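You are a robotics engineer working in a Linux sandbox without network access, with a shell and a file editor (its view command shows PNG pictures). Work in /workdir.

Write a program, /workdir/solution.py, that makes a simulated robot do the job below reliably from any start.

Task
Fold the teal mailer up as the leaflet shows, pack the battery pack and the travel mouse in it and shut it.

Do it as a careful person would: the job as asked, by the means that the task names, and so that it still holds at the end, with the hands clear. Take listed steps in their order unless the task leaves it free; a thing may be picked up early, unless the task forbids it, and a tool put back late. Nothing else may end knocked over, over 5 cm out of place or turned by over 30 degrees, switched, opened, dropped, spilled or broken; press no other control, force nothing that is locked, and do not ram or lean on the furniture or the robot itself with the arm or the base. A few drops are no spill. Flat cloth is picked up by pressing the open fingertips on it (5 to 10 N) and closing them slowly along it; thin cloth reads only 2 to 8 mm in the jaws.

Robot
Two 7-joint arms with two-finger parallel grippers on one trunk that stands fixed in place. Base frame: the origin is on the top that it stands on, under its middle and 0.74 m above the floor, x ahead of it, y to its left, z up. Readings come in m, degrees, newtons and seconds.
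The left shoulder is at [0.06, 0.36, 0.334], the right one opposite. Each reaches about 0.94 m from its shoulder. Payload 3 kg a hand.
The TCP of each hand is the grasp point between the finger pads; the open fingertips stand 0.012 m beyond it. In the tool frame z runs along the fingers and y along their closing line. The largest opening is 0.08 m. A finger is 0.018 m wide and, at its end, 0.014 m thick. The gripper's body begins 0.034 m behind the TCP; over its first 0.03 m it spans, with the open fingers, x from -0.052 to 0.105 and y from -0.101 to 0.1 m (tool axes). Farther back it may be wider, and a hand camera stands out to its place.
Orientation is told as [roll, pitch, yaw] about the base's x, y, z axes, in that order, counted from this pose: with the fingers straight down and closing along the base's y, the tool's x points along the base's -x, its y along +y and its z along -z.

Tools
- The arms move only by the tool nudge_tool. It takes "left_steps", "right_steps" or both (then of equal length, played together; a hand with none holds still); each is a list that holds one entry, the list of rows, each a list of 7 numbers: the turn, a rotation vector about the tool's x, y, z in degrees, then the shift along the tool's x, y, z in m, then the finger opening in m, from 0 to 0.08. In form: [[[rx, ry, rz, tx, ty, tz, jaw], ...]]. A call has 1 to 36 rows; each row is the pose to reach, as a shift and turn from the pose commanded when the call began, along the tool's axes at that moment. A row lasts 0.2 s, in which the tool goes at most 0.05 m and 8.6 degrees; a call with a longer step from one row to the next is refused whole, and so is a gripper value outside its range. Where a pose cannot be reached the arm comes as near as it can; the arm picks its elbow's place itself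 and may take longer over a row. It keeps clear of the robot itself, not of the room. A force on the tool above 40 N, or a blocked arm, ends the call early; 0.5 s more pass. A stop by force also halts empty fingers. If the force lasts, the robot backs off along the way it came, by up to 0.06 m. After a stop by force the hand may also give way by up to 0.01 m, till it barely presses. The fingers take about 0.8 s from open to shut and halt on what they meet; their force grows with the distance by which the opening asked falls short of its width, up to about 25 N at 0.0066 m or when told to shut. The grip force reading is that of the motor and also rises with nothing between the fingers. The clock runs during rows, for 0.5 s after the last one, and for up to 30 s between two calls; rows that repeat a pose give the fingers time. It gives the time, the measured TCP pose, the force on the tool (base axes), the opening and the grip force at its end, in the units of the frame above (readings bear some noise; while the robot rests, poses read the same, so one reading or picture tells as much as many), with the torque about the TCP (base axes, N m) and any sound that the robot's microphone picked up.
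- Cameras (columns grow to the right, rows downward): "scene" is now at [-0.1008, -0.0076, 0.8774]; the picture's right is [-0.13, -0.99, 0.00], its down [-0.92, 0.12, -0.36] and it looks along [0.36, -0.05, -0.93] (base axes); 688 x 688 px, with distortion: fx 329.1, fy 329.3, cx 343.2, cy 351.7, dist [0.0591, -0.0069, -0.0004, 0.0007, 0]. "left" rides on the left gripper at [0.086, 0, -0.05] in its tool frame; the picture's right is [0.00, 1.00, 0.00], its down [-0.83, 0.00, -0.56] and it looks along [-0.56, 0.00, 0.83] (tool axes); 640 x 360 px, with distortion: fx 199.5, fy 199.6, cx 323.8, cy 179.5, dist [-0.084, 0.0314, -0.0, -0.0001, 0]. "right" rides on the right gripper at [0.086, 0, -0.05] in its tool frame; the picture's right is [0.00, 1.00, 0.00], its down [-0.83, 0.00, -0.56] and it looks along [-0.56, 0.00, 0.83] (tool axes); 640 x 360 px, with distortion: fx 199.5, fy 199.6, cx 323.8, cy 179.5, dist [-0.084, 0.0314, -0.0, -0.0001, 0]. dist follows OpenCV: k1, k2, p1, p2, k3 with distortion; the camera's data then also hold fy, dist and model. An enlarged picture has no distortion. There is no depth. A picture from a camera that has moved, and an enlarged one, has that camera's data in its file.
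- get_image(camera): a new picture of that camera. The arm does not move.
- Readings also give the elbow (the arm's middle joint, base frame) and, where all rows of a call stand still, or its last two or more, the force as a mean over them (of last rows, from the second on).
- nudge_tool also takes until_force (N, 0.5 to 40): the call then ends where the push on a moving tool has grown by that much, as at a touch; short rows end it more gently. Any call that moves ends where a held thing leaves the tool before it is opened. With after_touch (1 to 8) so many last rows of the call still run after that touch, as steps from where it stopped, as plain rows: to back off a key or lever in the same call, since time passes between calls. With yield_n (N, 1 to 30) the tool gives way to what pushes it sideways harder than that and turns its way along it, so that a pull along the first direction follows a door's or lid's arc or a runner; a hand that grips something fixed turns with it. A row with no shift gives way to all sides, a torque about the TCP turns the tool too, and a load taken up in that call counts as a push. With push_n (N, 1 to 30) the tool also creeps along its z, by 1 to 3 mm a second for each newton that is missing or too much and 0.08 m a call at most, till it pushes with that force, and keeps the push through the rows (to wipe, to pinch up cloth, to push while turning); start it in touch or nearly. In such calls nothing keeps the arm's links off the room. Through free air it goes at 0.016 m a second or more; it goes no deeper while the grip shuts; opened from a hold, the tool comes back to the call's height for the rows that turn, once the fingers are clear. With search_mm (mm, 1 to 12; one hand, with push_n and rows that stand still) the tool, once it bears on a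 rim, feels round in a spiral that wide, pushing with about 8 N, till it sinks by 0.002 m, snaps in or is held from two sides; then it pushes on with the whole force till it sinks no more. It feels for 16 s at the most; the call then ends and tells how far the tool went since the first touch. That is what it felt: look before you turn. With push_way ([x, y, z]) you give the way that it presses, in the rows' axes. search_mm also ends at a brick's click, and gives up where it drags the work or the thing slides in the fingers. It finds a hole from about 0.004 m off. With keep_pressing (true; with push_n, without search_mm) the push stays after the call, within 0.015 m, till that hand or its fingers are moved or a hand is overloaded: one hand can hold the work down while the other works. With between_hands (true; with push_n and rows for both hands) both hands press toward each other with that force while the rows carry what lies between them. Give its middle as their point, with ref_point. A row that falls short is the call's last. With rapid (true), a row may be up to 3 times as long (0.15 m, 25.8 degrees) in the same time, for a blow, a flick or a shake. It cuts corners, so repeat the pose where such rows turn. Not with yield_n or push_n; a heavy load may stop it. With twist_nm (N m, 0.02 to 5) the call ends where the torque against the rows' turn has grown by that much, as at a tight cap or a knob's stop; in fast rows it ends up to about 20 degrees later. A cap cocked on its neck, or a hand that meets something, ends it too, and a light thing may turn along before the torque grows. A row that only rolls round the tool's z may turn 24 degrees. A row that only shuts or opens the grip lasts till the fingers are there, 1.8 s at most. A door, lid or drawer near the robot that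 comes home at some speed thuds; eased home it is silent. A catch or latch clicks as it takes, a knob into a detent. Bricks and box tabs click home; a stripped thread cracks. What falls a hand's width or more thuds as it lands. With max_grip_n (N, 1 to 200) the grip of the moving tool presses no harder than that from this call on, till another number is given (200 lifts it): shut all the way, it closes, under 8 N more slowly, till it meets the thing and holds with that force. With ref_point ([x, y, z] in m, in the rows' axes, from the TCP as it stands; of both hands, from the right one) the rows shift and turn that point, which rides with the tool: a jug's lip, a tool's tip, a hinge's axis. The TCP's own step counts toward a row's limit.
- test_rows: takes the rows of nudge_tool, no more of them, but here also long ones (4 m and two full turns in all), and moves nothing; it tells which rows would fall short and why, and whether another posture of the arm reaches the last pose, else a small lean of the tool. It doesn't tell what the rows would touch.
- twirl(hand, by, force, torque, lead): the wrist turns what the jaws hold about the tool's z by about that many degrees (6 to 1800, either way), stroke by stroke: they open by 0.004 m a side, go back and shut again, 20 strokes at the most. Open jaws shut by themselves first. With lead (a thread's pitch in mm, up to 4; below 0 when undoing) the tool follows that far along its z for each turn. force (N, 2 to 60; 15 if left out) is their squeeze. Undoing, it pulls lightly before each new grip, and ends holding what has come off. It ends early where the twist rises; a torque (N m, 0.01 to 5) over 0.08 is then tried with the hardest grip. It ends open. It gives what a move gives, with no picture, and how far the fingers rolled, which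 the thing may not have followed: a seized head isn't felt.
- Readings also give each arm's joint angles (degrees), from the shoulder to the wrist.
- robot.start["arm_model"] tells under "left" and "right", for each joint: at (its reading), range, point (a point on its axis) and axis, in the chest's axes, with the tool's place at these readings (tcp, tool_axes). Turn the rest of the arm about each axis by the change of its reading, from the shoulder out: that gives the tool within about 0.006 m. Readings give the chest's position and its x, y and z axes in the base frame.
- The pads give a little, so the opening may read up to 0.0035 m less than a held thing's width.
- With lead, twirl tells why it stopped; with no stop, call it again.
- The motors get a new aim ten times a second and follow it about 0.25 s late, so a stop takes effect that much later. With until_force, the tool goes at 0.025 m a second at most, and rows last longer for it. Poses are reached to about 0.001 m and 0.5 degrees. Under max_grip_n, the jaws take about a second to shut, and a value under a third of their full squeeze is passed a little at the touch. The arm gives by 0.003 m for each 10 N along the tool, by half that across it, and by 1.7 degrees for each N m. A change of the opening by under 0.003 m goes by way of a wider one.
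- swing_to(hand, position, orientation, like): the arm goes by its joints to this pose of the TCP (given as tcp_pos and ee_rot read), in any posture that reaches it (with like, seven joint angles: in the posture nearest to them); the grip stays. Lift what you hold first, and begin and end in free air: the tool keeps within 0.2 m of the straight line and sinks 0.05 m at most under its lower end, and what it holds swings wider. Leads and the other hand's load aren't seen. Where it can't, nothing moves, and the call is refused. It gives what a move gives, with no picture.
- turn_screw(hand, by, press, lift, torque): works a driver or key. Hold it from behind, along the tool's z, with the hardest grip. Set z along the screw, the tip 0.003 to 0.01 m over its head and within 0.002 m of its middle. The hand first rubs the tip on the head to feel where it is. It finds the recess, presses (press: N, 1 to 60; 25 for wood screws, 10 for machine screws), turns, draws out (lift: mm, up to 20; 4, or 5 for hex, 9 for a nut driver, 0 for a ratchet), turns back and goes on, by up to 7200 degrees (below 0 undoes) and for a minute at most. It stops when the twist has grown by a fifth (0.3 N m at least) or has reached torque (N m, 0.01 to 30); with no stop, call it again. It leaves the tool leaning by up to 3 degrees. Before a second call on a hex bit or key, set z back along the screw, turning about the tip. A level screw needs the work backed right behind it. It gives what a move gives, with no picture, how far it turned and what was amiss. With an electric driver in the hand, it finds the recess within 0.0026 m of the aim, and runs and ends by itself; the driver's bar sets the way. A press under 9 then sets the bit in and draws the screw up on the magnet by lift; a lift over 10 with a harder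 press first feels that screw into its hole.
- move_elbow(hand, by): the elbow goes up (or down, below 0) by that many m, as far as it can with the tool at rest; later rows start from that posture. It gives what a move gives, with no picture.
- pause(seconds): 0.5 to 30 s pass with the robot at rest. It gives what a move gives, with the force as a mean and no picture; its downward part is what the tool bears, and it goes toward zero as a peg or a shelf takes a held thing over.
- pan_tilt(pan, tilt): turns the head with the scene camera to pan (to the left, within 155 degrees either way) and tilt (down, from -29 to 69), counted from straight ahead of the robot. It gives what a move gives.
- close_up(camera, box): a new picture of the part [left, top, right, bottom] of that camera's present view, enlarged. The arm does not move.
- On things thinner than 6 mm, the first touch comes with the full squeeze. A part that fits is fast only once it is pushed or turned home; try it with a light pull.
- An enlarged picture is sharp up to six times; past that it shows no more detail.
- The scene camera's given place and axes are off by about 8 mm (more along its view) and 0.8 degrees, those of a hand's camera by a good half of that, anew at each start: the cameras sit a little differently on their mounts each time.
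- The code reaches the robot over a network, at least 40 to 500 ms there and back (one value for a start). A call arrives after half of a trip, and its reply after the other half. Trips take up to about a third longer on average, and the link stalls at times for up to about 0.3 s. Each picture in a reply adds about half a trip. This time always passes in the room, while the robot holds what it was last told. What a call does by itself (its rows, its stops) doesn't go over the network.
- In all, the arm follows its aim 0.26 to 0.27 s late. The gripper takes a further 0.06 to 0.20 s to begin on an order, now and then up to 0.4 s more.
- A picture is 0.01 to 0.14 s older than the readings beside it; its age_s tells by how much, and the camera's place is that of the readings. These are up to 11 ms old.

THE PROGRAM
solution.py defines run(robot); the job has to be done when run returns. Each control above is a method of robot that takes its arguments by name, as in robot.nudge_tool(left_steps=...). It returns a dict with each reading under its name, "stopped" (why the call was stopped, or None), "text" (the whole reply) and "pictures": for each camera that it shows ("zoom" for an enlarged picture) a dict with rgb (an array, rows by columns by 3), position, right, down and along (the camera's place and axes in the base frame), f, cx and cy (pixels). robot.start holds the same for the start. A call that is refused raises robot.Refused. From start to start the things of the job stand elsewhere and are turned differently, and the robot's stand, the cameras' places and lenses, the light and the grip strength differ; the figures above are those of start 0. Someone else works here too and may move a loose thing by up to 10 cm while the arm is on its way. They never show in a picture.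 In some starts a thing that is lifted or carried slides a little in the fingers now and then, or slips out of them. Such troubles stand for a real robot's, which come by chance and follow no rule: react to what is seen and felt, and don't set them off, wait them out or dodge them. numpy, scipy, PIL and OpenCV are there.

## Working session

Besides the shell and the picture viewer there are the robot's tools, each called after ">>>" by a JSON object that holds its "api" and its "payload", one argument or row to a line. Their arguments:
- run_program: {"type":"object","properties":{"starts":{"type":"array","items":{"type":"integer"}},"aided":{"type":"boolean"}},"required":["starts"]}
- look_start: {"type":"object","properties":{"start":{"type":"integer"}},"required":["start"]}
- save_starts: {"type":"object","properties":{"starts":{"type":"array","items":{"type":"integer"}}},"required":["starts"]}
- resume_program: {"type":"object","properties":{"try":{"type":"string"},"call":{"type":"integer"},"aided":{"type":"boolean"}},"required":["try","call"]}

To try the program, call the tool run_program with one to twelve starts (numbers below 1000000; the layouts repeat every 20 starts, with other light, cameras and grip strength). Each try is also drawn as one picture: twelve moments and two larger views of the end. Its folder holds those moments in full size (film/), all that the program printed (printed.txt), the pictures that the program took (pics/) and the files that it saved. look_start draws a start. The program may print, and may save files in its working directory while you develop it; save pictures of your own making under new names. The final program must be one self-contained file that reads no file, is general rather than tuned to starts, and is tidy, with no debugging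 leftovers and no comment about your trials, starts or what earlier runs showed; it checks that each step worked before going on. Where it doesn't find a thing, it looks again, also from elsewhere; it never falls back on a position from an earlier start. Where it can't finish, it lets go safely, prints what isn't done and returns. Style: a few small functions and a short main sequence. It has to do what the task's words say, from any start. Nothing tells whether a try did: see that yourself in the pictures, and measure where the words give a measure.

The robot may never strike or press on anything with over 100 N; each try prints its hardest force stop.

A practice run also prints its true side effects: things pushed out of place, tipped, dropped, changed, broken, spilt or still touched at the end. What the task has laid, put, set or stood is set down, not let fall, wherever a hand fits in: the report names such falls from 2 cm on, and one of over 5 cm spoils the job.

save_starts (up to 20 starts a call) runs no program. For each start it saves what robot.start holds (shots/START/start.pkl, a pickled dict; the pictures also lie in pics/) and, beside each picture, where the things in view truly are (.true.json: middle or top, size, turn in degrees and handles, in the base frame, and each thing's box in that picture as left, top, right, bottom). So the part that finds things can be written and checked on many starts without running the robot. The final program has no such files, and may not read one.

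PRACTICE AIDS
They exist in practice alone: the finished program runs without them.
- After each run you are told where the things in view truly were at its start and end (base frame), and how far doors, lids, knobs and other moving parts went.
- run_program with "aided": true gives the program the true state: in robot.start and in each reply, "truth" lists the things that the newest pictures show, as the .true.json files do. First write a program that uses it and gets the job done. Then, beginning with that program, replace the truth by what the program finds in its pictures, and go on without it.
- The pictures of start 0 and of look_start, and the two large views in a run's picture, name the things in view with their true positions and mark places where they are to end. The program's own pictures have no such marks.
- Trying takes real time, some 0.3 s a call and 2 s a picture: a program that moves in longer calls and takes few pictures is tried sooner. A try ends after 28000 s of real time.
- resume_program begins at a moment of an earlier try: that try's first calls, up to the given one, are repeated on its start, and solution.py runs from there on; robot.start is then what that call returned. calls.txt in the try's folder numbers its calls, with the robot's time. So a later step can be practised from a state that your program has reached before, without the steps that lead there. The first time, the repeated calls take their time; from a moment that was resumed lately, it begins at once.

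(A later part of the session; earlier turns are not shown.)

```bash
cd /workdir && ls dev && wc -l dev/*.py && cat dev/base.py
```

```text
aid.py
base.py
calls.sh
crop.py
d1.py
d2.py
d3.py
d4.py
dry.py
e1.py
e2.py
fing.py
kin.py
lib0.py
lint.py
mk.sh
mock.py
mont.py
parts.py
pr.sh
r.py
r_full.py
rect.npy
rect.py
show.sh
steps.py
steps_old1.py
steps_old2.py
t1.py
top.py
    67 dev/aid.py
   219 dev/base.py
    10 dev/crop.py
    17 dev/d1.py
     5 dev/d2.py
    12 dev/d3.py
     5 dev/d4.py
     8 dev/dry.py
    28 dev/e1.py
    13 dev/e2.py
    13 dev/fing.py
    40 dev/kin.py
    95 dev/lib0.py
    12 dev/lint.py
    54 dev/mock.py
    14 dev/mont.py
    67 dev/parts.py
     4 dev/r.py
     5 dev/r_full.py
    23 dev/rect.py
   595 dev/steps.py
   225 dev/steps_old1.py
   602 dev/steps_old2.py
    18 dev/t1.py
    17 dev/top.py
  2168 total
from collections import namedtuple

import cv2
import numpy as np
from scipy.optimize import least_squares
from scipy.spatial.transform import Rotation

X, Y, Z = np.eye(3)
MM = 0.001
HANDS = ("left", "right")
SHOULDER = {"left": np.array([0.06, 0.36, 0.334]), "right": np.array([0.06, -0.36, 0.334])}
FINGERS_DOWN = np.diag([-1.0, 1.0, -1.0])
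TIP = 12.3 * MM          # fingertips beyond the TCP
HALF_WIDE = 9 * MM       # half a finger's width
FINGER = 14 * MM         # a finger's thickness
WIDE_OPEN = 0.08
GIVE = np.array([0.15, 0.15, 0.3]) * MM    # how far the arm gives per newton, in tool axes


class Trouble(Exception):
    """A step did not work out."""


def sin(deg):
    return np.sin(np.radians(deg))


def cos(deg):
    return np.cos(np.radians(deg))


def unit(v):
    return np.asarray(v, float) / np.linalg.norm(v)


def turn(axis, deg):
    return Rotation.from_rotvec(unit(axis) * np.radians(deg)).as_matrix()


def heading(v):
    return np.degrees(np.arctan2(v[1], v[0]))


def wrap(deg, middle=0.0):
    return (deg - middle + 180) % 360 - 180 + middle


def other(hand):
    return "left" if hand == "right" else "right"


def axes(wrist, camera):
    """Tool axes with the wrist that way from the fingers and the camera on that side."""
    z = -unit(wrist)
    x = unit(camera - z * (z @ camera))
    return np.column_stack([x, np.cross(z, x), z])


def leaning(R, *leans):
    """Tool axes R tipped, in turn, towards each level direction by its angle."""
    for way, deg in leans:
        R = turn(np.cross(Z, way), deg) @ R
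    return R


def placed(point, R, spot=(0, 0, TIP)):
    """The tool pose that puts a spot of the hand (tool axes) at a point."""
    return point - R @ np.asarray(spot, float), R


def standing(point, R, jaw=0.0):
    """The tool pose with the fingertips over a point and their lowest corner at its height."""
    rise = abs(R[2, 0]) * HALF_WIDE + abs(R[2, 1]) * (jaw / 2 + FINGER)
    return placed(point + Z * rise, R)


def shifted(pose, by):
    return (pose[0] + by, *pose[1:])


def wrist_roll(hand, point, camera):
    """The last joint's angle for an upright hand at a point with its camera on that side."""
    return wrap(np.sign(SHOULDER[hand][1]) * (heading(-camera) - heading(point - SHOULDER[hand])), -45)


class Frame:
    """A place on the table with a heading; points in it are given in mm."""

    def __init__(self, origin, yaw):
        self.origin = np.array([origin[0], origin[1], 0.0])
        self.yaw = yaw
        self.R = turn(Z, yaw)
        self.x, self.y = self.R[:, 0], self.R[:, 1]

    def at(self, x, y, z=0.0):
        return self.origin + self.R @ np.array([x, y, z]) * MM

    def local(self, point):
        return (point - self.origin) @ self.R / MM

    def side(self, hand):
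        """Which way along x that hand's arm lies."""
        return np.sign(self.x[1] * SHOULDER[hand][1])


class Rig:
    """The robot, moved by poses in the base frame: (position, axes) or (position, axes, jaw)."""

    def __init__(self, robot):
        self.robot = robot
        self.now = robot.start
        self.told = {}
        self.jaw = {h: float(np.clip(self.gap(h), 0, WIDE_OPEN)) for h in HANDS}
        self.settle(*HANDS)

    def pose(self, hand):
        R = Rotation.from_euler("xyz", self.now[hand + "_ee_rot"], degrees=True).as_matrix()
        return np.array(self.now[hand + "_tcp_pos"]), R @ FINGERS_DOWN

    def force(self, hand):
        return np.array(self.now[hand + "_contact_force"])

    def gap(self, hand):
        return self.now[hand + "_finger_gap"]

    def settle(self, *hands):
        for hand in hands:
            self.told[hand] = self.pose(hand)

    def aim(self, hand):
        """The commanded pose; after a push it is worked out from how far the arm has given."""
        p, R = self.pose(hand)
        return self.told.get(hand) or (p - R @ (GIVE * (R.T @ self.force(hand))), R)

    def rows(self, hand, way, step, spin):
        (p, R), jaw, rows = self.aim(hand), self.jaw[hand], []
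        for pose in way:
            q, Q = pose[:2]
            jaw = pose[2] if len(pose) > 2 else jaw
            twist = Rotation.from_matrix(R.T @ Q).as_rotvec()
            need = max(np.linalg.norm(q - p) / step, np.degrees(np.linalg.norm(twist)) / spin)
            count = max(1, int(np.ceil(need - 1e-6)))
            for part in np.arange(1, count + 1) / count:
                rows.append((p + (q - p) * part, R @ Rotation.from_rotvec(twist * part).as_matrix(), jaw))
            p, R = q, Q
        return rows

    def move(self, ways, step=0.03, spin=8.0, push_way=None, **options):
        """Lead each hand through its poses; tells whether they got through without a stop."""
        paths = {hand: self.rows(hand, way, step, spin) for hand, way in ways.items()}
        length = max(map(len, paths.values()))
        for first in range(0, length, 36):
            call, ends = dict(options), {}
            for hand, path in paths.items():
                p, R = self.aim(hand)
                part = [path[min(i, len(path) - 1)] for i in range(first, min(first + 36, length))]
                call[hand + "_steps"] = [[[*Rotation.from_matrix(R.T @ Q).as_rotvec(degrees=True).tolist(),
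                                           *(R.T @ (q - p)).tolist(), float(jaw)] for q, Q, jaw in part]]
                ends[hand] = part[-1]
                if push_way is not None:
                    call["push_way"] = (R.T @ push_way).tolist()
            self.now = self.robot.nudge_tool(**call)
            for hand, (q, Q, self.jaw[hand]) in ends.items():
                if "push_n" in options:
                    self.told.pop(hand, None)
                elif hand in self.told:
                    self.told[hand] = q, Q
                elif np.linalg.norm(self.force(hand)) < 2.5:
                    self.settle(hand)
            if self.now["stopped"] or "out of reach" in self.now["text"]:
                self.settle(*self.told)
                return False
        return True

    def go(self, hand, *way, **options):
        return self.move({hand: way}, **options)

    def grip(self, hand, jaw, **options):
        return self.go(hand, (*self.aim(hand), jaw), **options)

    def push(self, hand, way, newtons, seconds=1.4, **options):
        return self.go(hand, *[self.aim(hand)] * round(seconds / 0.2), push_way=way, push_n=newtons, **options)

    def feel(self, hand):
        """The force on a resting hand, as a mean over a second."""
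        self.wait(1.0)
        return self.force(hand)

    def wait(self, seconds):
        self.now = self.robot.pause(seconds=seconds)

    def posture(self, hand, p, R):
        """Joint angles for a pose with the elbow as nearly straight up as the joints' ranges allow."""
        arm = self.robot.start["arm_model"][hand]
        chest, (low, high) = np.array(self.robot.start["chest position"]), np.array(arm["range"]).T
        bearing = heading(p - SHOULDER[hand]) * np.sign(SHOULDER[hand][1])
        wish, weight = np.array([-bearing, 20, 0, 150, 0, 20, 0]), np.array([3, 1, 3, 0, 1, 1, 0]) / 100

        def miss(q):
            tcp, tool = np.array(arm["tcp"]), np.array(arm["tool_axes"]).T
            turns = Rotation.from_rotvec(np.array(arm["axis"]) * (q - arm["at"])[:, None], degrees=True).as_matrix()
            for point, T in zip(arm["point"][::-1], turns[::-1]):
                tcp, tool = point + T @ (tcp - point), T @ tool
            return np.r_[(chest + tcp - p) * 200, (tool - R).ravel() * 40, (q - wish) * weight]

        guesses = [wish + [0, 0, 0, 0, wrist, 0, wrap(wrist_roll(hand, p, R[:, 0]) - wrist, -45)] for wrist in (0, 80, -80)]
        fits = [least_squares(miss, np.clip(q, low + 9, high - 9), bounds=(low + 8, high - 5), max_nfev=50) for q in guesses]
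        return min(fits, key=lambda fit: fit.cost).x

    def swing(self, hand, pose):
        p, R = pose[:2]
        rpy, like = Rotation.from_matrix(R @ FINGERS_DOWN).as_euler("xyz", degrees=True), self.posture(hand, p, R)
        for _ in range(2):
            self.now = self.robot.swing_to(hand=hand, position=p.tolist(), orientation=rpy.tolist(), like=like.tolist())
            self.settle(hand)
            if self.now["stopped"]:
                self.settle(*self.told)
            if np.abs(self.now[hand + "_joint angles"] - like).max() < 45:
                break
```

```bash
cd /workdir && cat dev/steps.py
```

```text
# The mailer's measures in mm: x along its length, y towards the lid, from the middle of its floor.
CARD = 3.0
HALF_DEEP = 54.0         # front and back wall creases
WALL = 58.3              # height of the front wall
EAR_CREASE, EAR = 87.5, 50.3
SIDE_CREASE, OUTER, WALL_TOP, INNER, TAB = 90.7, 59.3, 6.5, 57.8, 3.0
LID_END = 217.0          # from the back wall's crease to the end of the tuck
TOE = (-HALF_WIDE, 0, TIP)   # the edge of the shut fingertips that faces away from the camera
HOVER = 0.10
PIVOT = np.array([0.37, 0.0, 0.0])     # where the blank is turned round
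NEAREST = 0.325          # a wrist any closer to its own base than this is cramped
BACK, LID, TUCK = 59.0, 105.0, 53.0
WING_CREASE = 80.0
HINGE = (60.0, 60.2)     # y and z of the lid's crease once the walls are up
RIM = OUTER + CARD       # height of the finished side walls
# What is to be packed: its size, how high over the table it is gripped, and its place along the mailer.
Kind = namedtuple("Kind", "name length width height low place")
Grasp = namedtuple("Grasp", "hand pose width lean")
BATTERY, MOUSE = Kind("battery pack", 54, 32, 16, 6.5, 33), Kind("travel mouse", 87, 52, 26, 9, -22)


def work_place(edge, hand=None):
    """Where the mailer is worked on: its lid out over the table's edge, the end for that hand turned forward."""
    side = np.sign(SHOULDER[hand][1]) if hand else 0
    return Frame((min(edge - 0.068, 0.38 if hand else 0.40), 0.065 * side), -90 - 35 * side)


def landing(pose):
    """The way straight down to just above a pose, slowing as it gets near."""
    return [shifted(pose, Z * height * MM) for height in (70, 48, 33, 23, 16, 11, 7, 4)]


def raised(hand, pose, by):
    """A pose higher up, moved away from the arm's base as far as the elbow needs it."""
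    away = (pose[0] - pose[1][:, 2] * 0.21 - SHOULDER[hand]) * (1, 1, 0)
    return shifted(pose, Z * by + unit(away) * max(0.0, NEAREST + 0.015 - np.linalg.norm(away)))


def bring(rig, hand, pose, start=np.zeros(3)):
    """Take a hand from wherever it is to just above a pose, coming in from the side if asked."""
    rig.swing(hand, raised(hand, shifted(pose, start), HOVER))
    rig.go(hand, *landing(pose))


def withdraw(rig, *hands, height=0.16):
    rig.move({h: [shifted(rig.pose(h), Z * 0.02), raised(h, rig.pose(h), max(0.02, height - rig.pose(h)[0][2]))]
              for h in hands})


def stand_by(rig, *hands):
    for hand in hands:
        side = np.sign(SHOULDER[hand][1])
        rig.swing(hand, (np.array([0.42, 0.36 * side, 0.24]), axes(Z, turn(Z, 45 * side) @ X)))


def hold_down(rig, hand, newtons=25, draw=np.zeros(3)):
    """Bear down on what is just below, draw it aside if asked, and stay pressing."""
    rig.push(hand, -Z, 8, 1.2)
    rig.go(hand, *[shifted(rig.aim(hand), draw * min(1, row / 4)) for row in range(7)],
           push_way=-Z, push_n=newtons, keep_pressing=True)


def on_flap(crease, out, angle, reach):
    """The point of a flap's outer face that far from its crease, with the flap raised by that angle."""
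    along, outward = out * cos(angle) + Z * sin(angle), out * sin(angle) - Z * cos(angle)
    return crease + (Z * CARD / 2 + along * reach + outward * CARD / 2) * MM


class Flap:
    """A short flap that lies flat, and where the shut fingertips go, by its angle, to fold it."""

    def __init__(self, crease, out, length, aside):
        self.crease, self.out, self.length, self.aside = crease, out, length, aside

    def at_edge(self, at, gap=0.0):
        R = leaning(axes(Z, self.out), (self.aside, np.interp(at, [4, 9], [0, 16])),
                    (self.out, np.interp(at, [8, 20], [0, 12])))
        return (*placed(on_flap(self.crease, self.out, at, self.length + gap), R, TOE), 0.0)

    def under(self, at, lowest=4.6, aside=8, lean=12):
        R = leaning(axes(Z, self.out), (self.aside, np.interp(at, [20, 50], [0, aside])), (self.out, lean))
        edge = on_flap(self.crease, self.out, at, self.length)
        overlap = min(np.interp(at, [25, 50], [7, 11]), edge[2] / MM - lowest) * MM
        toe = edge - (Z * cos(lean) + self.out * sin(lean)) * overlap
        if at >= 90 - lean:
            toe = on_flap(self.crease, self.out, at, self.length - 11)
        return (*placed(toe, R, TOE), 0.0)


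def lift_overhang(rig, hand, flap):
    """Raise a flap whose edge sticks out beyond the table."""
    start = flap.under(0, -7)
    rig.go(hand, shifted(start, flap.out * 0.008), shifted(start, flap.out * 0.003), step=0.003)
    rig.push(hand, -flap.out, 5, 1.6)
    trace('push', rig, hand)
    slip = rig.aim(hand)[0] - start[0]
    rig.go(hand, *[shifted(flap.under(at, -7), slip) for at in range(2, 22, 2)], push_way=-flap.out, push_n=5)
    trace('lifted', rig, hand)


def drag(rig, box, by, N=14, v=0.002):
    """Slide the flat blank along by pressing the open fingers on it; it follows most of the way."""
    spot = box.at(0, 45, CARD)
    hand = other(nearer_hand(spot))
    bring(rig, hand, (*placed(spot, axes(Z, SHOULDER[hand] * Y)), WIDE_OPEN))
    rig.push(hand, -Z, 8, 1.2)
    rig.go(hand, shifted(rig.aim(hand), by), step=v, push_way=-Z, push_n=N)
    trace('dragged', rig, hand)
    withdraw(rig, hand)
    return hand


def raise_front_wall(rig, box, hand):
    """Grip the front wall where it sticks out beyond the table, and bend it up against the table's support."""
    def grasp(at):
        return by_front_wall(box.side(hand), at)(box)

    below = (*shifted(grasp(37), -Z * 0.021), 0.036)
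    rig.swing(hand, shifted(below, Z * HOVER - box.y * 0.02))
    rig.go(hand, shifted(below, Z * 0.04 - box.y * 0.036), shifted(below, -box.y * 0.036), step=0.016)
    rig.go(hand, below, grasp(37), step=0.008)
    peek(rig, hand)
    rig.grip(hand, 0.0)
    trace('grip', rig, hand); peek(rig, hand)
    rig.go(hand, *[grasp(at) for at in np.linspace(41, 118, 18)])
    trace('folded', rig, hand); peek(rig, hand)
    rig.go(hand, *[grasp(at) for at in np.linspace(112, 90, 5)])
    trace('upright', rig, hand)


def crease_front_wall(rig, box, hand):
    """Fold the front wall far over and keep it there, so that it springs back to upright."""
    flap = Flap(box.at(32 * box.side(hand), -HALF_DEEP), -box.y, WALL, box.x)
    way = [flap.under(at, aside=0, lean=np.interp(at, [60, 140], [-12, 14])) for at in np.linspace(45, 151, 19)]
    before = shifted(way[0], flap.out * 0.012)
    rig.swing(hand, raised(hand, before, HOVER))
    rig.go(hand, *landing(before)[:4], before, *way)
    trace('folded', rig, hand); peek(rig, hand)
    rig.wait(25)
    rig.go(hand, *way[-3:2:-2], raised(hand, way[4], 0.07))


def take(rig, hand, pose, jaw=0.04):
    """Grip a wall from above."""
    rig.swing(hand, raised(hand, pose, HOVER))
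    rig.go(hand, (*shifted(pose, Z * 0.05), jaw), pose, step=0.016)
    rig.grip(hand, 0.0)
    trace('grip', rig, hand)


def carry(rig, hand, grasp, box, stops):
    """Take the mailer, gripped by a wall, through a list of places."""
    rig.go(hand, *[shifted(grasp(place), Z * 0.012) for place in [box, *stops]], step=0.015)
    rig.go(hand, grasp(stops[-1]), step=0.004)
    trace('down', rig, hand)


def by_front_wall(camera, at=90):
    """A grip on the front wall, raised by that angle, with the camera towards that end."""
    def grasp(box):
        along = Z * sin(at) - box.y * cos(at)
        return box.at(25 * camera, -HALF_DEEP - 2 * sin(at), CARD / 2) + along * 40.5 * MM, axes(along, camera * box.x)
    return grasp


def round_to(box, goal, way):
    """Places that turn the mailer that way round, clear of the robot's mast."""
    spin = (way * (goal.yaw - box.yaw)) % 360
    return [Frame(PIVOT, box.yaw + way * a) for a in np.linspace(0, spin, 30)] + [goal]


def let_go(rig, hand, jaw=0.03):
    rig.grip(hand, jaw)
    withdraw(rig, hand)


def fold_front_ear(rig, box, hand):
    """Sweep the standing ear round with the fingertips low down, so that the wall doesn't tip."""
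    s = box.side(hand)

    def toe(at, z=16):
        along, outward = s * box.x * cos(at) + box.y * sin(at), s * box.x * sin(at) - box.y * cos(at)
        R = leaning(axes(Z, outward), (outward, np.interp(at, [20, 100], [-3, 12])))
        point = box.at(s * EAR_CREASE, -HALF_DEEP - 1.5, z + 2) + (along * 34 + outward * CARD / 2) * MM
        return (*placed(point, R, TOE), 0.0)

    before = -box.y * 0.028
    rig.swing(hand, shifted(toe(0, 120), before))
    rig.go(hand, shifted(toe(0, 40), before), step=0.016)
    rig.go(hand, shifted(toe(0), before), *[toe(at) for at in np.linspace(0, 165, 29)], step=0.008)
    trace('peg', rig, hand)
    peek(rig, hand)
    rig.go(hand, *[toe(at) for at in np.linspace(155, 75, 11)], toe(75, 90))


def fold_ears(rig, box, hand):
    s = box.side(hand)
    fold_front_ear(rig, box, hand)
    flap = Flap(box.at(EAR_CREASE * s, 76), s * box.x, EAR, box.y)
    beside = shifted(flap.under(0), flap.out * 0.008)
    rig.go(hand, shifted(beside, Z * 0.09), *landing(beside))
    lift_overhang(rig, hand, flap)
    way = [flap.under(at) for at in np.linspace(32, 162, 20)]
    rig.go(hand, *way)
    peek(rig, hand)
    rig.go(hand, *way[-3:6:-2])
    withdraw(rig, hand)


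def scoop_path(crease, out, length, camera, free):
    """Where the open hand goes, by the angle of a long flap whose edge lies on its farther pad."""
    upright = axes(Z, camera)
    far = np.sign(upright[:, 1] @ out)

    def pose(at, jaw=0.07, aside=0.0):
        risen = length * np.radians(at)
        back = np.interp(risen, [0, 8, 28, length * 0.9, length * 1.57], [20 if free else 3, 24 if free else 8, 30, 30, 0])
        depth = np.interp(at, [7.5, 10, 20, 60, 90], [7 * free, 3 + 5 * free, 9, 12, 24])
        R = leaning(upright, (camera, aside), (out, back))
        point = on_flap(crease, out, at, length) + Z * 1.2 * MM
        return (*placed(point, R, (0, far * jaw / 2, TIP - depth * MM)), jaw)
    return pose


def scoop_edge(rig, hand, path, out, length, free):
    """Lower the pad beside the flap's edge, press it on and raise the edge by friction."""
    if free:
        rig.go(hand, shifted(path(0), out * 0.008), step=0.003)
    elif not rig.go(hand, shifted(path(0), out * 0.008 - Z * 0.002), step=0.0015, until_force=3):
        rig.go(hand, shifted(rig.aim(hand), Z * 0.6 * MM))
    rig.push(hand, -out, 5, 2.4)
    trace('push', rig, hand)
    slip = rig.aim(hand)[0] - path(0)[0]
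    angles = np.degrees(np.linspace(2, 28, 12) / length)
    rig.go(hand, *[shifted(path(at), slip) for at in angles], push_way=-out, push_n=5)
    trace('lifted', rig, hand); peek(rig, hand)
    return angles[-1]


def crease_side_flap(rig, box, hand):
    """While the other hand holds the mailer by a wall, get under the long side flap and bend it up once."""
    holder, s = other(hand), box.side(hand)
    out, length = s * box.x, OUTER + WALL_TOP + INNER

    def toe(at):
        R = leaning(axes(Z, -out), (out, np.interp(at, [50, 95], [45, 35])))
        return (*placed(on_flap(box.at(s * SIDE_CREASE, -6), out, at, length - 12), R, (HALF_WIDE, 0, TIP)), 0.0)

    held, before = rig.aim(holder), shifted(toe(8), out * 0.035)
    rig.swing(hand, shifted(before, Z * HOVER))
    rig.go(hand, *landing(before)[:5], before)
    rig.go(holder, shifted(held, Z * 0.04), step=0.012)
    rig.go(hand, toe(8), step=0.01)
    peek(rig, hand)
    rig.go(holder, shifted(held, Z * 0.004), held, step=0.006)
    rig.push(holder, -Z, 10, keep_pressing=True)
    peek(rig, hand)
    rig.go(hand, *[toe(at) for at in np.linspace(10, 91, 21)])
    trace('up', rig, hand); peek(rig, hand)
    rig.go(hand, *[toe(at) for at in np.linspace(85, 35, 7)], shifted(toe(35), out * 0.03), shifted(toe(35), out * 0.03 + Z * 0.09))
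    peek(rig, hand)


def press_floor(rig, box, hand, x, y, jaw):
    """Hold the blank down with open fingers."""
    bring(rig, hand, (*placed(box.at(x * box.side(hand), y, CARD), axes(Z, box.y)), jaw))
    hold_down(rig, hand)


def on_top(box, hand, x, y, z, camera, forward, outward):
    """The pose that stands one finger on an upright edge, the rest of the hand well out of the way."""
    s = box.side(hand)
    R = leaning(axes(Z, camera * box.y), (-box.y, forward), (s * box.x, outward))
    inner = -np.sign(R[:, 1] @ box.x * s)
    return (*placed(box.at(s * x, y, z), R, (-camera * HALF_WIDE, inner * (WIDE_OPEN + FINGER) / 2, TIP)), WIDE_OPEN)


def raise_back_wall(rig, box, hand, free):
    """Scoop the lid up by its far edge, and hand the back wall over to the other hand, which pins its ear."""
    holder, s = other(hand), box.side(hand)
    path = scoop_path(box.at(-15 * s, HALF_DEEP), box.y, LID_END, s * box.x, free)
    press_floor(rig, box, holder, 187, -8, 0.036)
    bring(rig, hand, shifted(path(0), box.y * 0.008))
    begun = scoop_edge(rig, hand, path, box.y, LID_END, free)
    rig.go(hand, *[path(at) for at in np.linspace(begun + 3, 95, 28)])
    trace('raised', rig, hand)
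    rig.go(hand, *[path(95, 0.07 - 0.062 * part, 35 * part) for part in np.linspace(0.1, 1, 10)])
    rig.grip(hand, 0.0)
    rig.push(hand, -Z, 7, keep_pressing=True)
    trace('pressed', rig, hand); peek(rig, holder)
    rest = on_top(box, holder, EAR_CREASE, 33, 58, 1, 15, 12)
    rig.go(holder, shifted(rig.pose(holder), Z * 0.01), shifted(rig.pose(holder), Z * 0.07), step=0.016)
    rig.go(holder, shifted(rest, Z * 0.016 - box.y * 0.015), shifted(rest, Z * 0.008), shifted(rest, Z * 0.004), step=0.012)
    hold_down(rig, holder, 14, s * box.x * 0.005)
    trace('ear2', rig, holder); peek(rig, holder)
    rig.grip(hand, 0.07)
    rig.push(holder, -Z, 20, 1.0, keep_pressing=True)
    trace('ear3', rig, holder); peek(rig, holder)
    held = rig.aim(hand)
    rig.go(hand, shifted(held, box.y * 0.035), shifted(held, box.y * 0.11 - Z * 0.012), shifted(held, box.y * 0.05), step=0.012)
    withdraw(rig, hand, height=0.27)


def roll_side_wall(rig, box, hand):
    s = box.side(hand)
    out, y, R = s * box.x, -10, axes(Z, -box.y)
    length = OUTER + WALL_TOP + INNER
    inward = -np.sign(R[:, 1] @ out)

    def inner_finger(point, jaw, across, lean=0.0):
        return (*placed(point, leaning(R, (out, lean)), (0, inward * (jaw / 2 + across), TIP)), jaw)

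    def rising(at):
        return inner_finger(on_flap(box.at(s * SIDE_CREASE, y), out, at, length - 14), 0.0, FINGER, np.interp(at, [40, 75], [20, 0]))

    def rolling(at):
        top = box.at(s * np.interp(at, [0, 90], [SIDE_CREASE, SIDE_CREASE - WALL_TOP]), y, OUTER)
        point = on_flap(top, out, 90 + at, np.interp(at, [0, 90, 130], [51, 50, 42]))
        if at <= 90:
            return inner_finger(point, np.interp(at, [40, 90], [0, 0.06]), np.interp(at, [70, 90], [FINGER, 5 * MM]))
        outer_pad = np.interp(at, [90, 105, 120, 135], [104, 98, 94, 92])
        return inner_finger(point, (outer_pad - s * box.local(point)[0]) * MM, 0)

    start = shifted(rising(22), out * 0.03)
    rig.swing(hand, shifted(start, Z * HOVER))
    rig.go(hand, shifted(start, Z * 0.06), start, step=0.016)
    rig.go(hand, *[rising(at) for at in np.linspace(22, 90, 18)], step=0.01)
    trace('90', rig, hand); peek(rig, hand)
    rig.go(hand, *[rolling(at) for at in np.linspace(5, 90, 18)])
    trace('over', rig, hand); peek(rig, hand)
    if not rig.go(hand, *[rolling(at) for at in np.linspace(95, 145, 11)]):
        rig.go(hand, rolling(145))
    trace('145', rig, hand); peek(rig, hand)


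def by_side_wall(hand, y=-10, z=42):
    return lambda box: (box.at(box.side(hand) * EAR_CREASE, y, z), axes(Z, -box.y))


def pinch_side_wall(rig, box, hand):
    """Pinch the double wall together; leaning the hand outward lifts the tabs over the floor."""
    out = box.side(hand) * box.x
    middle, upright = by_side_wall(hand, z=41)(box)

    def pinch(jaw, lean):
        R = leaning(upright, (out, lean))
        return (*placed(middle + out * 0.005, R, (0, np.sign(R[:, 1] @ out) * max(jaw, 0.011) / 2, 0)), jaw)

    for lean in (10, 13, 15, 15, 15, 15, 15):
        for way in ([pinch(0.024, 0)] * 4, [pinch(0.018, lean / 2), pinch(0.012, lean), *[pinch(0.0, lean)] * 5]):
            if not rig.go(hand, *way, step=0.003, spin=2.5):
                rig.go(hand, *way[-2:])
            trace('jaw', rig, hand); peek(rig, hand)
        rig.go(hand, *[pinch(0.0, 0)] * 3, spin=3)
        trace('sq', rig, hand); peek(rig, hand)
        if rig.gap(hand) < 0.0115:
            return
    raise Trouble("an inner wall did not come down against its outer wall")


def ease_back_wall(rig, box, holder, by):
    """Let the back wall out a little, so that the side wall's top passes inside it."""
    rig.go(holder, *[shifted(rig.aim(holder), box.y * by * MM * min(1, row / 4)) for row in range(8)],
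           push_way=-Z, push_n=11, keep_pressing=True)
    trace('eased', rig, holder); peek(rig, holder)


def seat_tabs(rig, box, hand, holder=None):
    """Press on the double wall's top with the palm and slacken the pinch, till the tabs click home."""
    p, R = rig.aim(hand)
    rig.go(hand, (p, R, 0.013), (p, R), (p - Z * 0.004, R), step=0.002)
    for slack in (0.0075, 0.0085, 0.0075, 0.009):
        rig.push(hand, -Z, 3, 2.4)
        rig.grip(hand, 0.0)
        trace('palm', rig, hand); peek(rig, hand)
        for jaw in (slack, 0.0125):
            rig.go(hand, *[(*rig.aim(hand), jaw)] * 12, push_way=-Z, push_n=25)
            trace('seat', rig, hand); peek(rig, hand)
        if rig.pose(hand)[0][2] < 0.0287:
            return
        if holder:
            rig.push(hand, -Z, 2, 1.0)
            ease_back_wall(rig, box, holder, 2)
    raise Trouble("the tabs of an inner wall did not go into their slots")


def hold_wall_top(rig, box, hand):
    """Go from gripping the finished wall to bearing down on it with one finger."""
    rest = on_top(box, hand, EAR_CREASE, -15, OUTER + CARD, -1, 3, 6)
    rig.go(hand, (*rig.pose(hand), 0.03), (*shifted(rig.pose(hand), Z * 0.055), 0.05), step=0.012)
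    rig.go(hand, shifted(rest, Z * 0.02), shifted(rest, Z * 0.01), shifted(rest, Z * 0.005), step=0.012)
    hold_down(rig, hand, 22)
    trace('top', rig, hand); peek(rig, hand)


def rise(rig, hand, aside):
    """Lift a hand off the mailer, set it upright and take it above the lid without hooking a wing."""
    p, R = rig.pose(hand)
    upright = axes(Z, R[:, 0])
    rig.go(hand, (p + Z * 0.018, R), (p + Z * 0.05 + aside, R), (p + Z * 0.11 + aside, upright),
           (p * (1, 1, 0) + Z * 0.26 + aside, upright), step=0.02)


def by_far_wall(hand):
    """A grip on a finished side wall that leaves room for the lid and its wings."""
    return lambda box: (box.at(box.side(hand) * EAR_CREASE, -31, 45), leaning(axes(Z, -box.y), (-box.y, 15)))


def nearer_hand(point):
    return "left" if point[1] > 0 else "right"


def item_grasps(item, kind, crosswise=False):
    """The grasps on an item, handiest first; close to its own base an arm has to lean the hand outward."""
    found = []
    for hand in HANDS:
        away = (item.origin - SHOULDER[hand]) * (1, 1, 0)
        for quarter in range(0, 4, 2 if crosswise or kind.length > 70 else 1):
            camera = turn(Z, 90 * quarter) @ item.x
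            leans = [a for a in (0, *range(16, 42, 4))
                     if np.linalg.norm(away - camera * 0.21 * sin(a)) > NEAREST - 0.03 * (a > 0)]
            roll = wrist_roll(hand, item.origin, camera)
            if not leans or not -170 < roll < 100 or np.linalg.norm(away) > 0.64:
                continue
            R = leaning(axes(Z, camera), (-camera, leans[0]))
            pose = placed(item.at(0, 0, kind.low + 3 * sin(leans[0])), R)
            corners = pose[0] + np.array([[0, 0.1, -0.07], [0, -0.1, -0.07], [0.1, 0, -0.06]]) @ R.T
            crowding = max(0.0, 0.15 - np.linalg.norm(corners[:, :2], axis=1).min())
            cost = leans[0] + abs(roll) / 6 + 5 * (quarter % 2) + 600 * crowding + 60 * (hand != nearer_hand(item.origin))
            found.append((cost, Grasp(hand, pose, kind.length if quarter % 2 else kind.width, leans[0])))
    return [grasp for _, grasp in sorted(found, key=lambda entry: entry[0])]


def pick(rig, kind, choose):
    """Take an item, looking at it again from close by; gives its place and the grasp."""
    item = find(rig, kind)
    for _ in range(5):
        grasp = choose(item)
        hand, back = grasp.hand, -grasp.pose[1][:, 2]
        rig.swing(hand, shifted(grasp.pose, back * HOVER))
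        rig.go(hand, (*shifted(grasp.pose, back * 0.06), WIDE_OPEN), *[shifted(grasp.pose, back * 0.036)] * 3)
        snap(rig, 'low', cams=(hand,))
        before, item = item, find(rig, kind)
        if np.linalg.norm(item.origin - before.origin) < 0.015 and abs(wrap(2 * (item.yaw - before.yaw))) < 24:
            change = turn(Z, wrap(2 * (item.yaw - before.yaw)) / 2)
            pose = item.origin + change @ (grasp.pose[0] - before.origin), change @ grasp.pose[1]
            if rig.go(hand, *[shifted(pose, back * h * MM) for h in (34, 22, 13, 6, 0)]):
                rig.grip(hand, 0.0)
                trace('item', rig, hand)
                if abs(rig.gap(hand) / MM - grasp.width) < 6:
                    return item, grasp._replace(pose=pose)
            rig.grip(hand, WIDE_OPEN)
        withdraw(rig, hand)
        snap(rig, 'again', cams=(hand,))
        item = find(rig, kind)
    raise Trouble(f"the {kind.name} could not be taken")


def parking_spot(hand, edge, taken):
    """A place beside the work area from where that hand can take an item upright."""
    side = np.sign(SHOULDER[hand][1])
    spots = [SHOULDER[hand] * (1, 1, 0) + turn(Z, side * bearing) @ X * (NEAREST + 0.008) for bearing in (2, 14, 26)]
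    return max(spots, key=lambda spot: min(0.11, 0.09 + edge - spot[0], *np.linalg.norm(taken - spot, axis=1)))


def shift_item(rig, item, grasp, goal):
    """Move an item low over the table, round the arm's base, to a handier place."""
    hand, base = grasp.hand, SHOULDER[grasp.hand] * (1, 1, 0)
    start, end = item.origin - base, goal - base
    further = unit(start) * np.linalg.norm(end) - start

    def along(part):
        R = turn(Z, part * wrap(heading(end) - heading(start)))
        return base + R @ (grasp.pose[0] - base + further * part), R @ grasp.pose[1]

    rig.go(hand, *[shifted(along(part), Z * 0.014) for part in np.linspace(0, 1, 9)], step=0.02)
    rig.go(hand, shifted(along(1), Z * 0.5 * MM), step=0.004)
    trace('shifted', rig, hand)
    rig.grip(hand, WIDE_OPEN)
    withdraw(rig, hand)


def pack(rig, box, grasp, kind):
    """Set the item that is held by its long sides down in the mailer."""
    hand = grasp.hand
    inside = placed(box.at(kind.place, 2, CARD + 9 + kind.low), axes(Z, -box.y))
    beside = placed(box.at(box.side(hand) * 215, -20, 34 + kind.low), inside[1])
    over = shifted(inside, Z * 0.06)
    rig.go(hand, shifted(grasp.pose, Z * 0.034), beside, shifted(beside, Z * 0.038), shifted(over, -box.y * 0.02), over, step=0.02)
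    peek(rig, hand)
    rig.go(hand, shifted(inside, Z * 0.01), inside, step=0.008)
    trace('in', rig, hand)
    rig.grip(hand, kind.width * MM + 0.005)
    rig.go(hand, shifted(inside, Z * 0.07), shifted(inside, Z * 0.08 - box.y * 0.03),
           shifted(inside, Z * 0.08 + box.side(hand) * box.x * 0.17 - box.y * 0.02), step=0.016)


def crease_tuck(rig, box, hand):
    """Grip the tuck's corner from the side and twist it forward about its crease."""
    s = box.side(hand)
    hinge = box.at(48 * s, *HINGE)

    def holding(lid, tuck, jaw=0.0, away=0.0):
        up = turn(box.x, lid + tuck) @ Z
        wrist = s * box.x * sin(50) + up * cos(50)
        point = hinge + (turn(box.x, lid) @ Z * LID + up * 24 + wrist * away) * MM
        return (*placed(point, axes(wrist, up)), jaw)

    rig.swing(hand, holding(-8, 0, away=110))
    rig.go(hand, *[holding(-8, 0, WIDE_OPEN, away) for away in (100, 50, 0)], step=0.014)
    rig.grip(hand, 0.0)
    trace('tuck', rig, hand); peek(rig, hand)
    rig.go(hand, *[holding(-8, at) for at in np.linspace(4, 92, 20)])
    trace('twisted', rig, hand); peek(rig, hand)
    rig.go(hand, *[holding(-8, at) for at in np.linspace(85, 48, 7)])
    rig.grip(hand, 0.03)
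    rig.go(hand, holding(-8, 48, 0.03, 100), step=0.016)
    peek(rig, hand)


def fold_wing(rig, box, hand):
    """Push the wing round with one finger, then pinch it against the lid with the other behind."""
    s = box.side(hand)
    out = s * box.x
    R = axes(out * sin(62) + Z * cos(62), Z)
    front = -np.sign(R[:, 1] @ box.y)

    def pushing(at):
        reach, flex = np.interp(at, [0, 70, 100, 170], [34, 42, 34, 27]), np.interp(at, [0, 30, 60, 100], [0, 7, 7, 0])
        x = WING_CREASE + reach * cos(at) + CARD / 2 * sin(at)
        y = HALF_DEEP - reach * sin(at) + CARD / 2 * cos(at) - flex
        pad = y + np.interp(at, [80, 100], [FINGER / MM, 0])
        jaw = max(0.0, np.interp(at, [100, 135], [62, HALF_DEEP + CARD / 2]) - pad) * MM
        return (*placed(box.at(s * x, pad, 128), R, (HALF_WIDE, front * jaw / 2, TIP)), jaw)

    start = shifted(pushing(0), box.y * 0.022)
    rig.swing(hand, shifted(start, out * 0.09 + Z * 0.03))
    rig.go(hand, (*shifted(start, out * 0.07 + Z * 0.02), 0.0), start, step=0.016)
    rig.go(hand, *[pushing(at) for at in np.linspace(0, 90, 16)], step=0.01)
    trace('wing90', rig, hand); peek(rig, hand)
    if not rig.go(hand, *[pushing(at) for at in np.linspace(94, 170, 20)], *[pushing(170)] * 3):
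        rig.go(hand, *[pushing(170)] * 4)
    trace('wing170', rig, hand); peek(rig, hand)
    rig.go(hand, *[pushing(at) for at in np.linspace(160, 100, 7)], shifted(pushing(100), out * 0.1), step=0.016)
    peek(rig, hand)


def shut_lid(rig, box, hand):
    """Straddle the tuck's crease: one fingertip folds the tuck, the other brings the lid down."""
    holder = other(hand)
    s = box.side(holder)
    hinge = box.at(15 * s, HINGE[0] - 2, HINGE[1])

    def on_card(start, angle, reach):
        return start + turn(box.x, angle) @ (Z * reach + box.y * CARD / 2) * MM

    def straddle(lid, tuck, reach=35):
        on_tuck = on_card(hinge + turn(box.x, lid) @ Z * LID * MM, lid + tuck, reach)
        span = on_card(hinge, lid, 57) - on_tuck
        lean = max(np.degrees(np.arctan2(span[2], span @ box.y)), -18)
        jaw = min(np.linalg.norm(span), WIDE_OPEN)
        R = leaning(axes(Z, -s * box.x), (-box.y, lean))
        across = jaw / 2 + np.interp(lid + tuck - lean, [80, 100], [FINGER, 0])
        return (*placed(on_tuck, R, (0, -np.sign(R[:, 1] @ box.y) * across, TIP)), jaw)

    def pressing(lid):
        R = leaning(axes(Z, -s * box.x), (-box.y, np.interp(lid, [66, 90], [14, -6])))
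        return (*placed(on_card(hinge, lid, 57), R, (0, np.sign(R[:, 1] @ box.y) * 0.036, TIP)), 0.072)

    rest = (*placed(box.at(s * 88.5, -12, RIM), axes(s * box.x * sin(75) + Z * cos(75), Z), TOE), 0.0)
    rig.swing(holder, shifted(rest, s * box.x * 0.08 + Z * 0.04))
    rig.go(holder, shifted(rest, s * box.x * 0.04 + Z * 0.015), shifted(rest, Z * 0.01), shifted(rest, Z * 0.004), step=0.01)
    hold_down(rig, holder, 20)
    trace('hold', rig, holder)
    start = shifted(straddle(-8, 44), Z * 0.012)
    rig.swing(hand, shifted(start, Z * 0.07))
    rig.go(hand, shifted(start, Z * 0.06), start, step=0.012)
    peek(rig, holder)
    rig.go(hand, *[straddle(lid, 50 + lid / 6) for lid in np.linspace(0, 48, 17)], step=0.01)
    trace('48', rig, hand); peek(rig, holder)
    rig.go(hand, *[straddle(48 + (tuck - 58) / 18, tuck) for tuck in np.linspace(61, 109, 18)])
    trace('113', rig, hand); peek(rig, holder)
    rig.go(hand, *[straddle(lid, 108, 32) for lid in np.linspace(52, 67, 10)])
    trace('67', rig, hand); peek(rig, holder)
    rig.go(hand, *[pressing(67)] * 3, *[pressing(lid) for lid in np.linspace(68, 78, 6)], step=0.004)
    trace('78', rig, hand); peek(rig, holder)
    rig.go(holder, shifted(rig.pose(holder), Z * 0.006), shifted(rig.pose(holder), Z * 0.02 + s * box.x * 0.07), step=0.01)
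    rig.go(hand, *[pressing(lid) for lid in np.linspace(80, 88, 5)])
    rig.push(hand, -Z, 18, 2.0, keep_pressing=True)
    trace('90', rig, hand); peek(rig, holder)
    rig.wait(25)
    rig.go(hand, shifted(rig.pose(hand), Z * 0.03), step=0.004)
    peek(rig, holder)
    withdraw(rig, hand)
```

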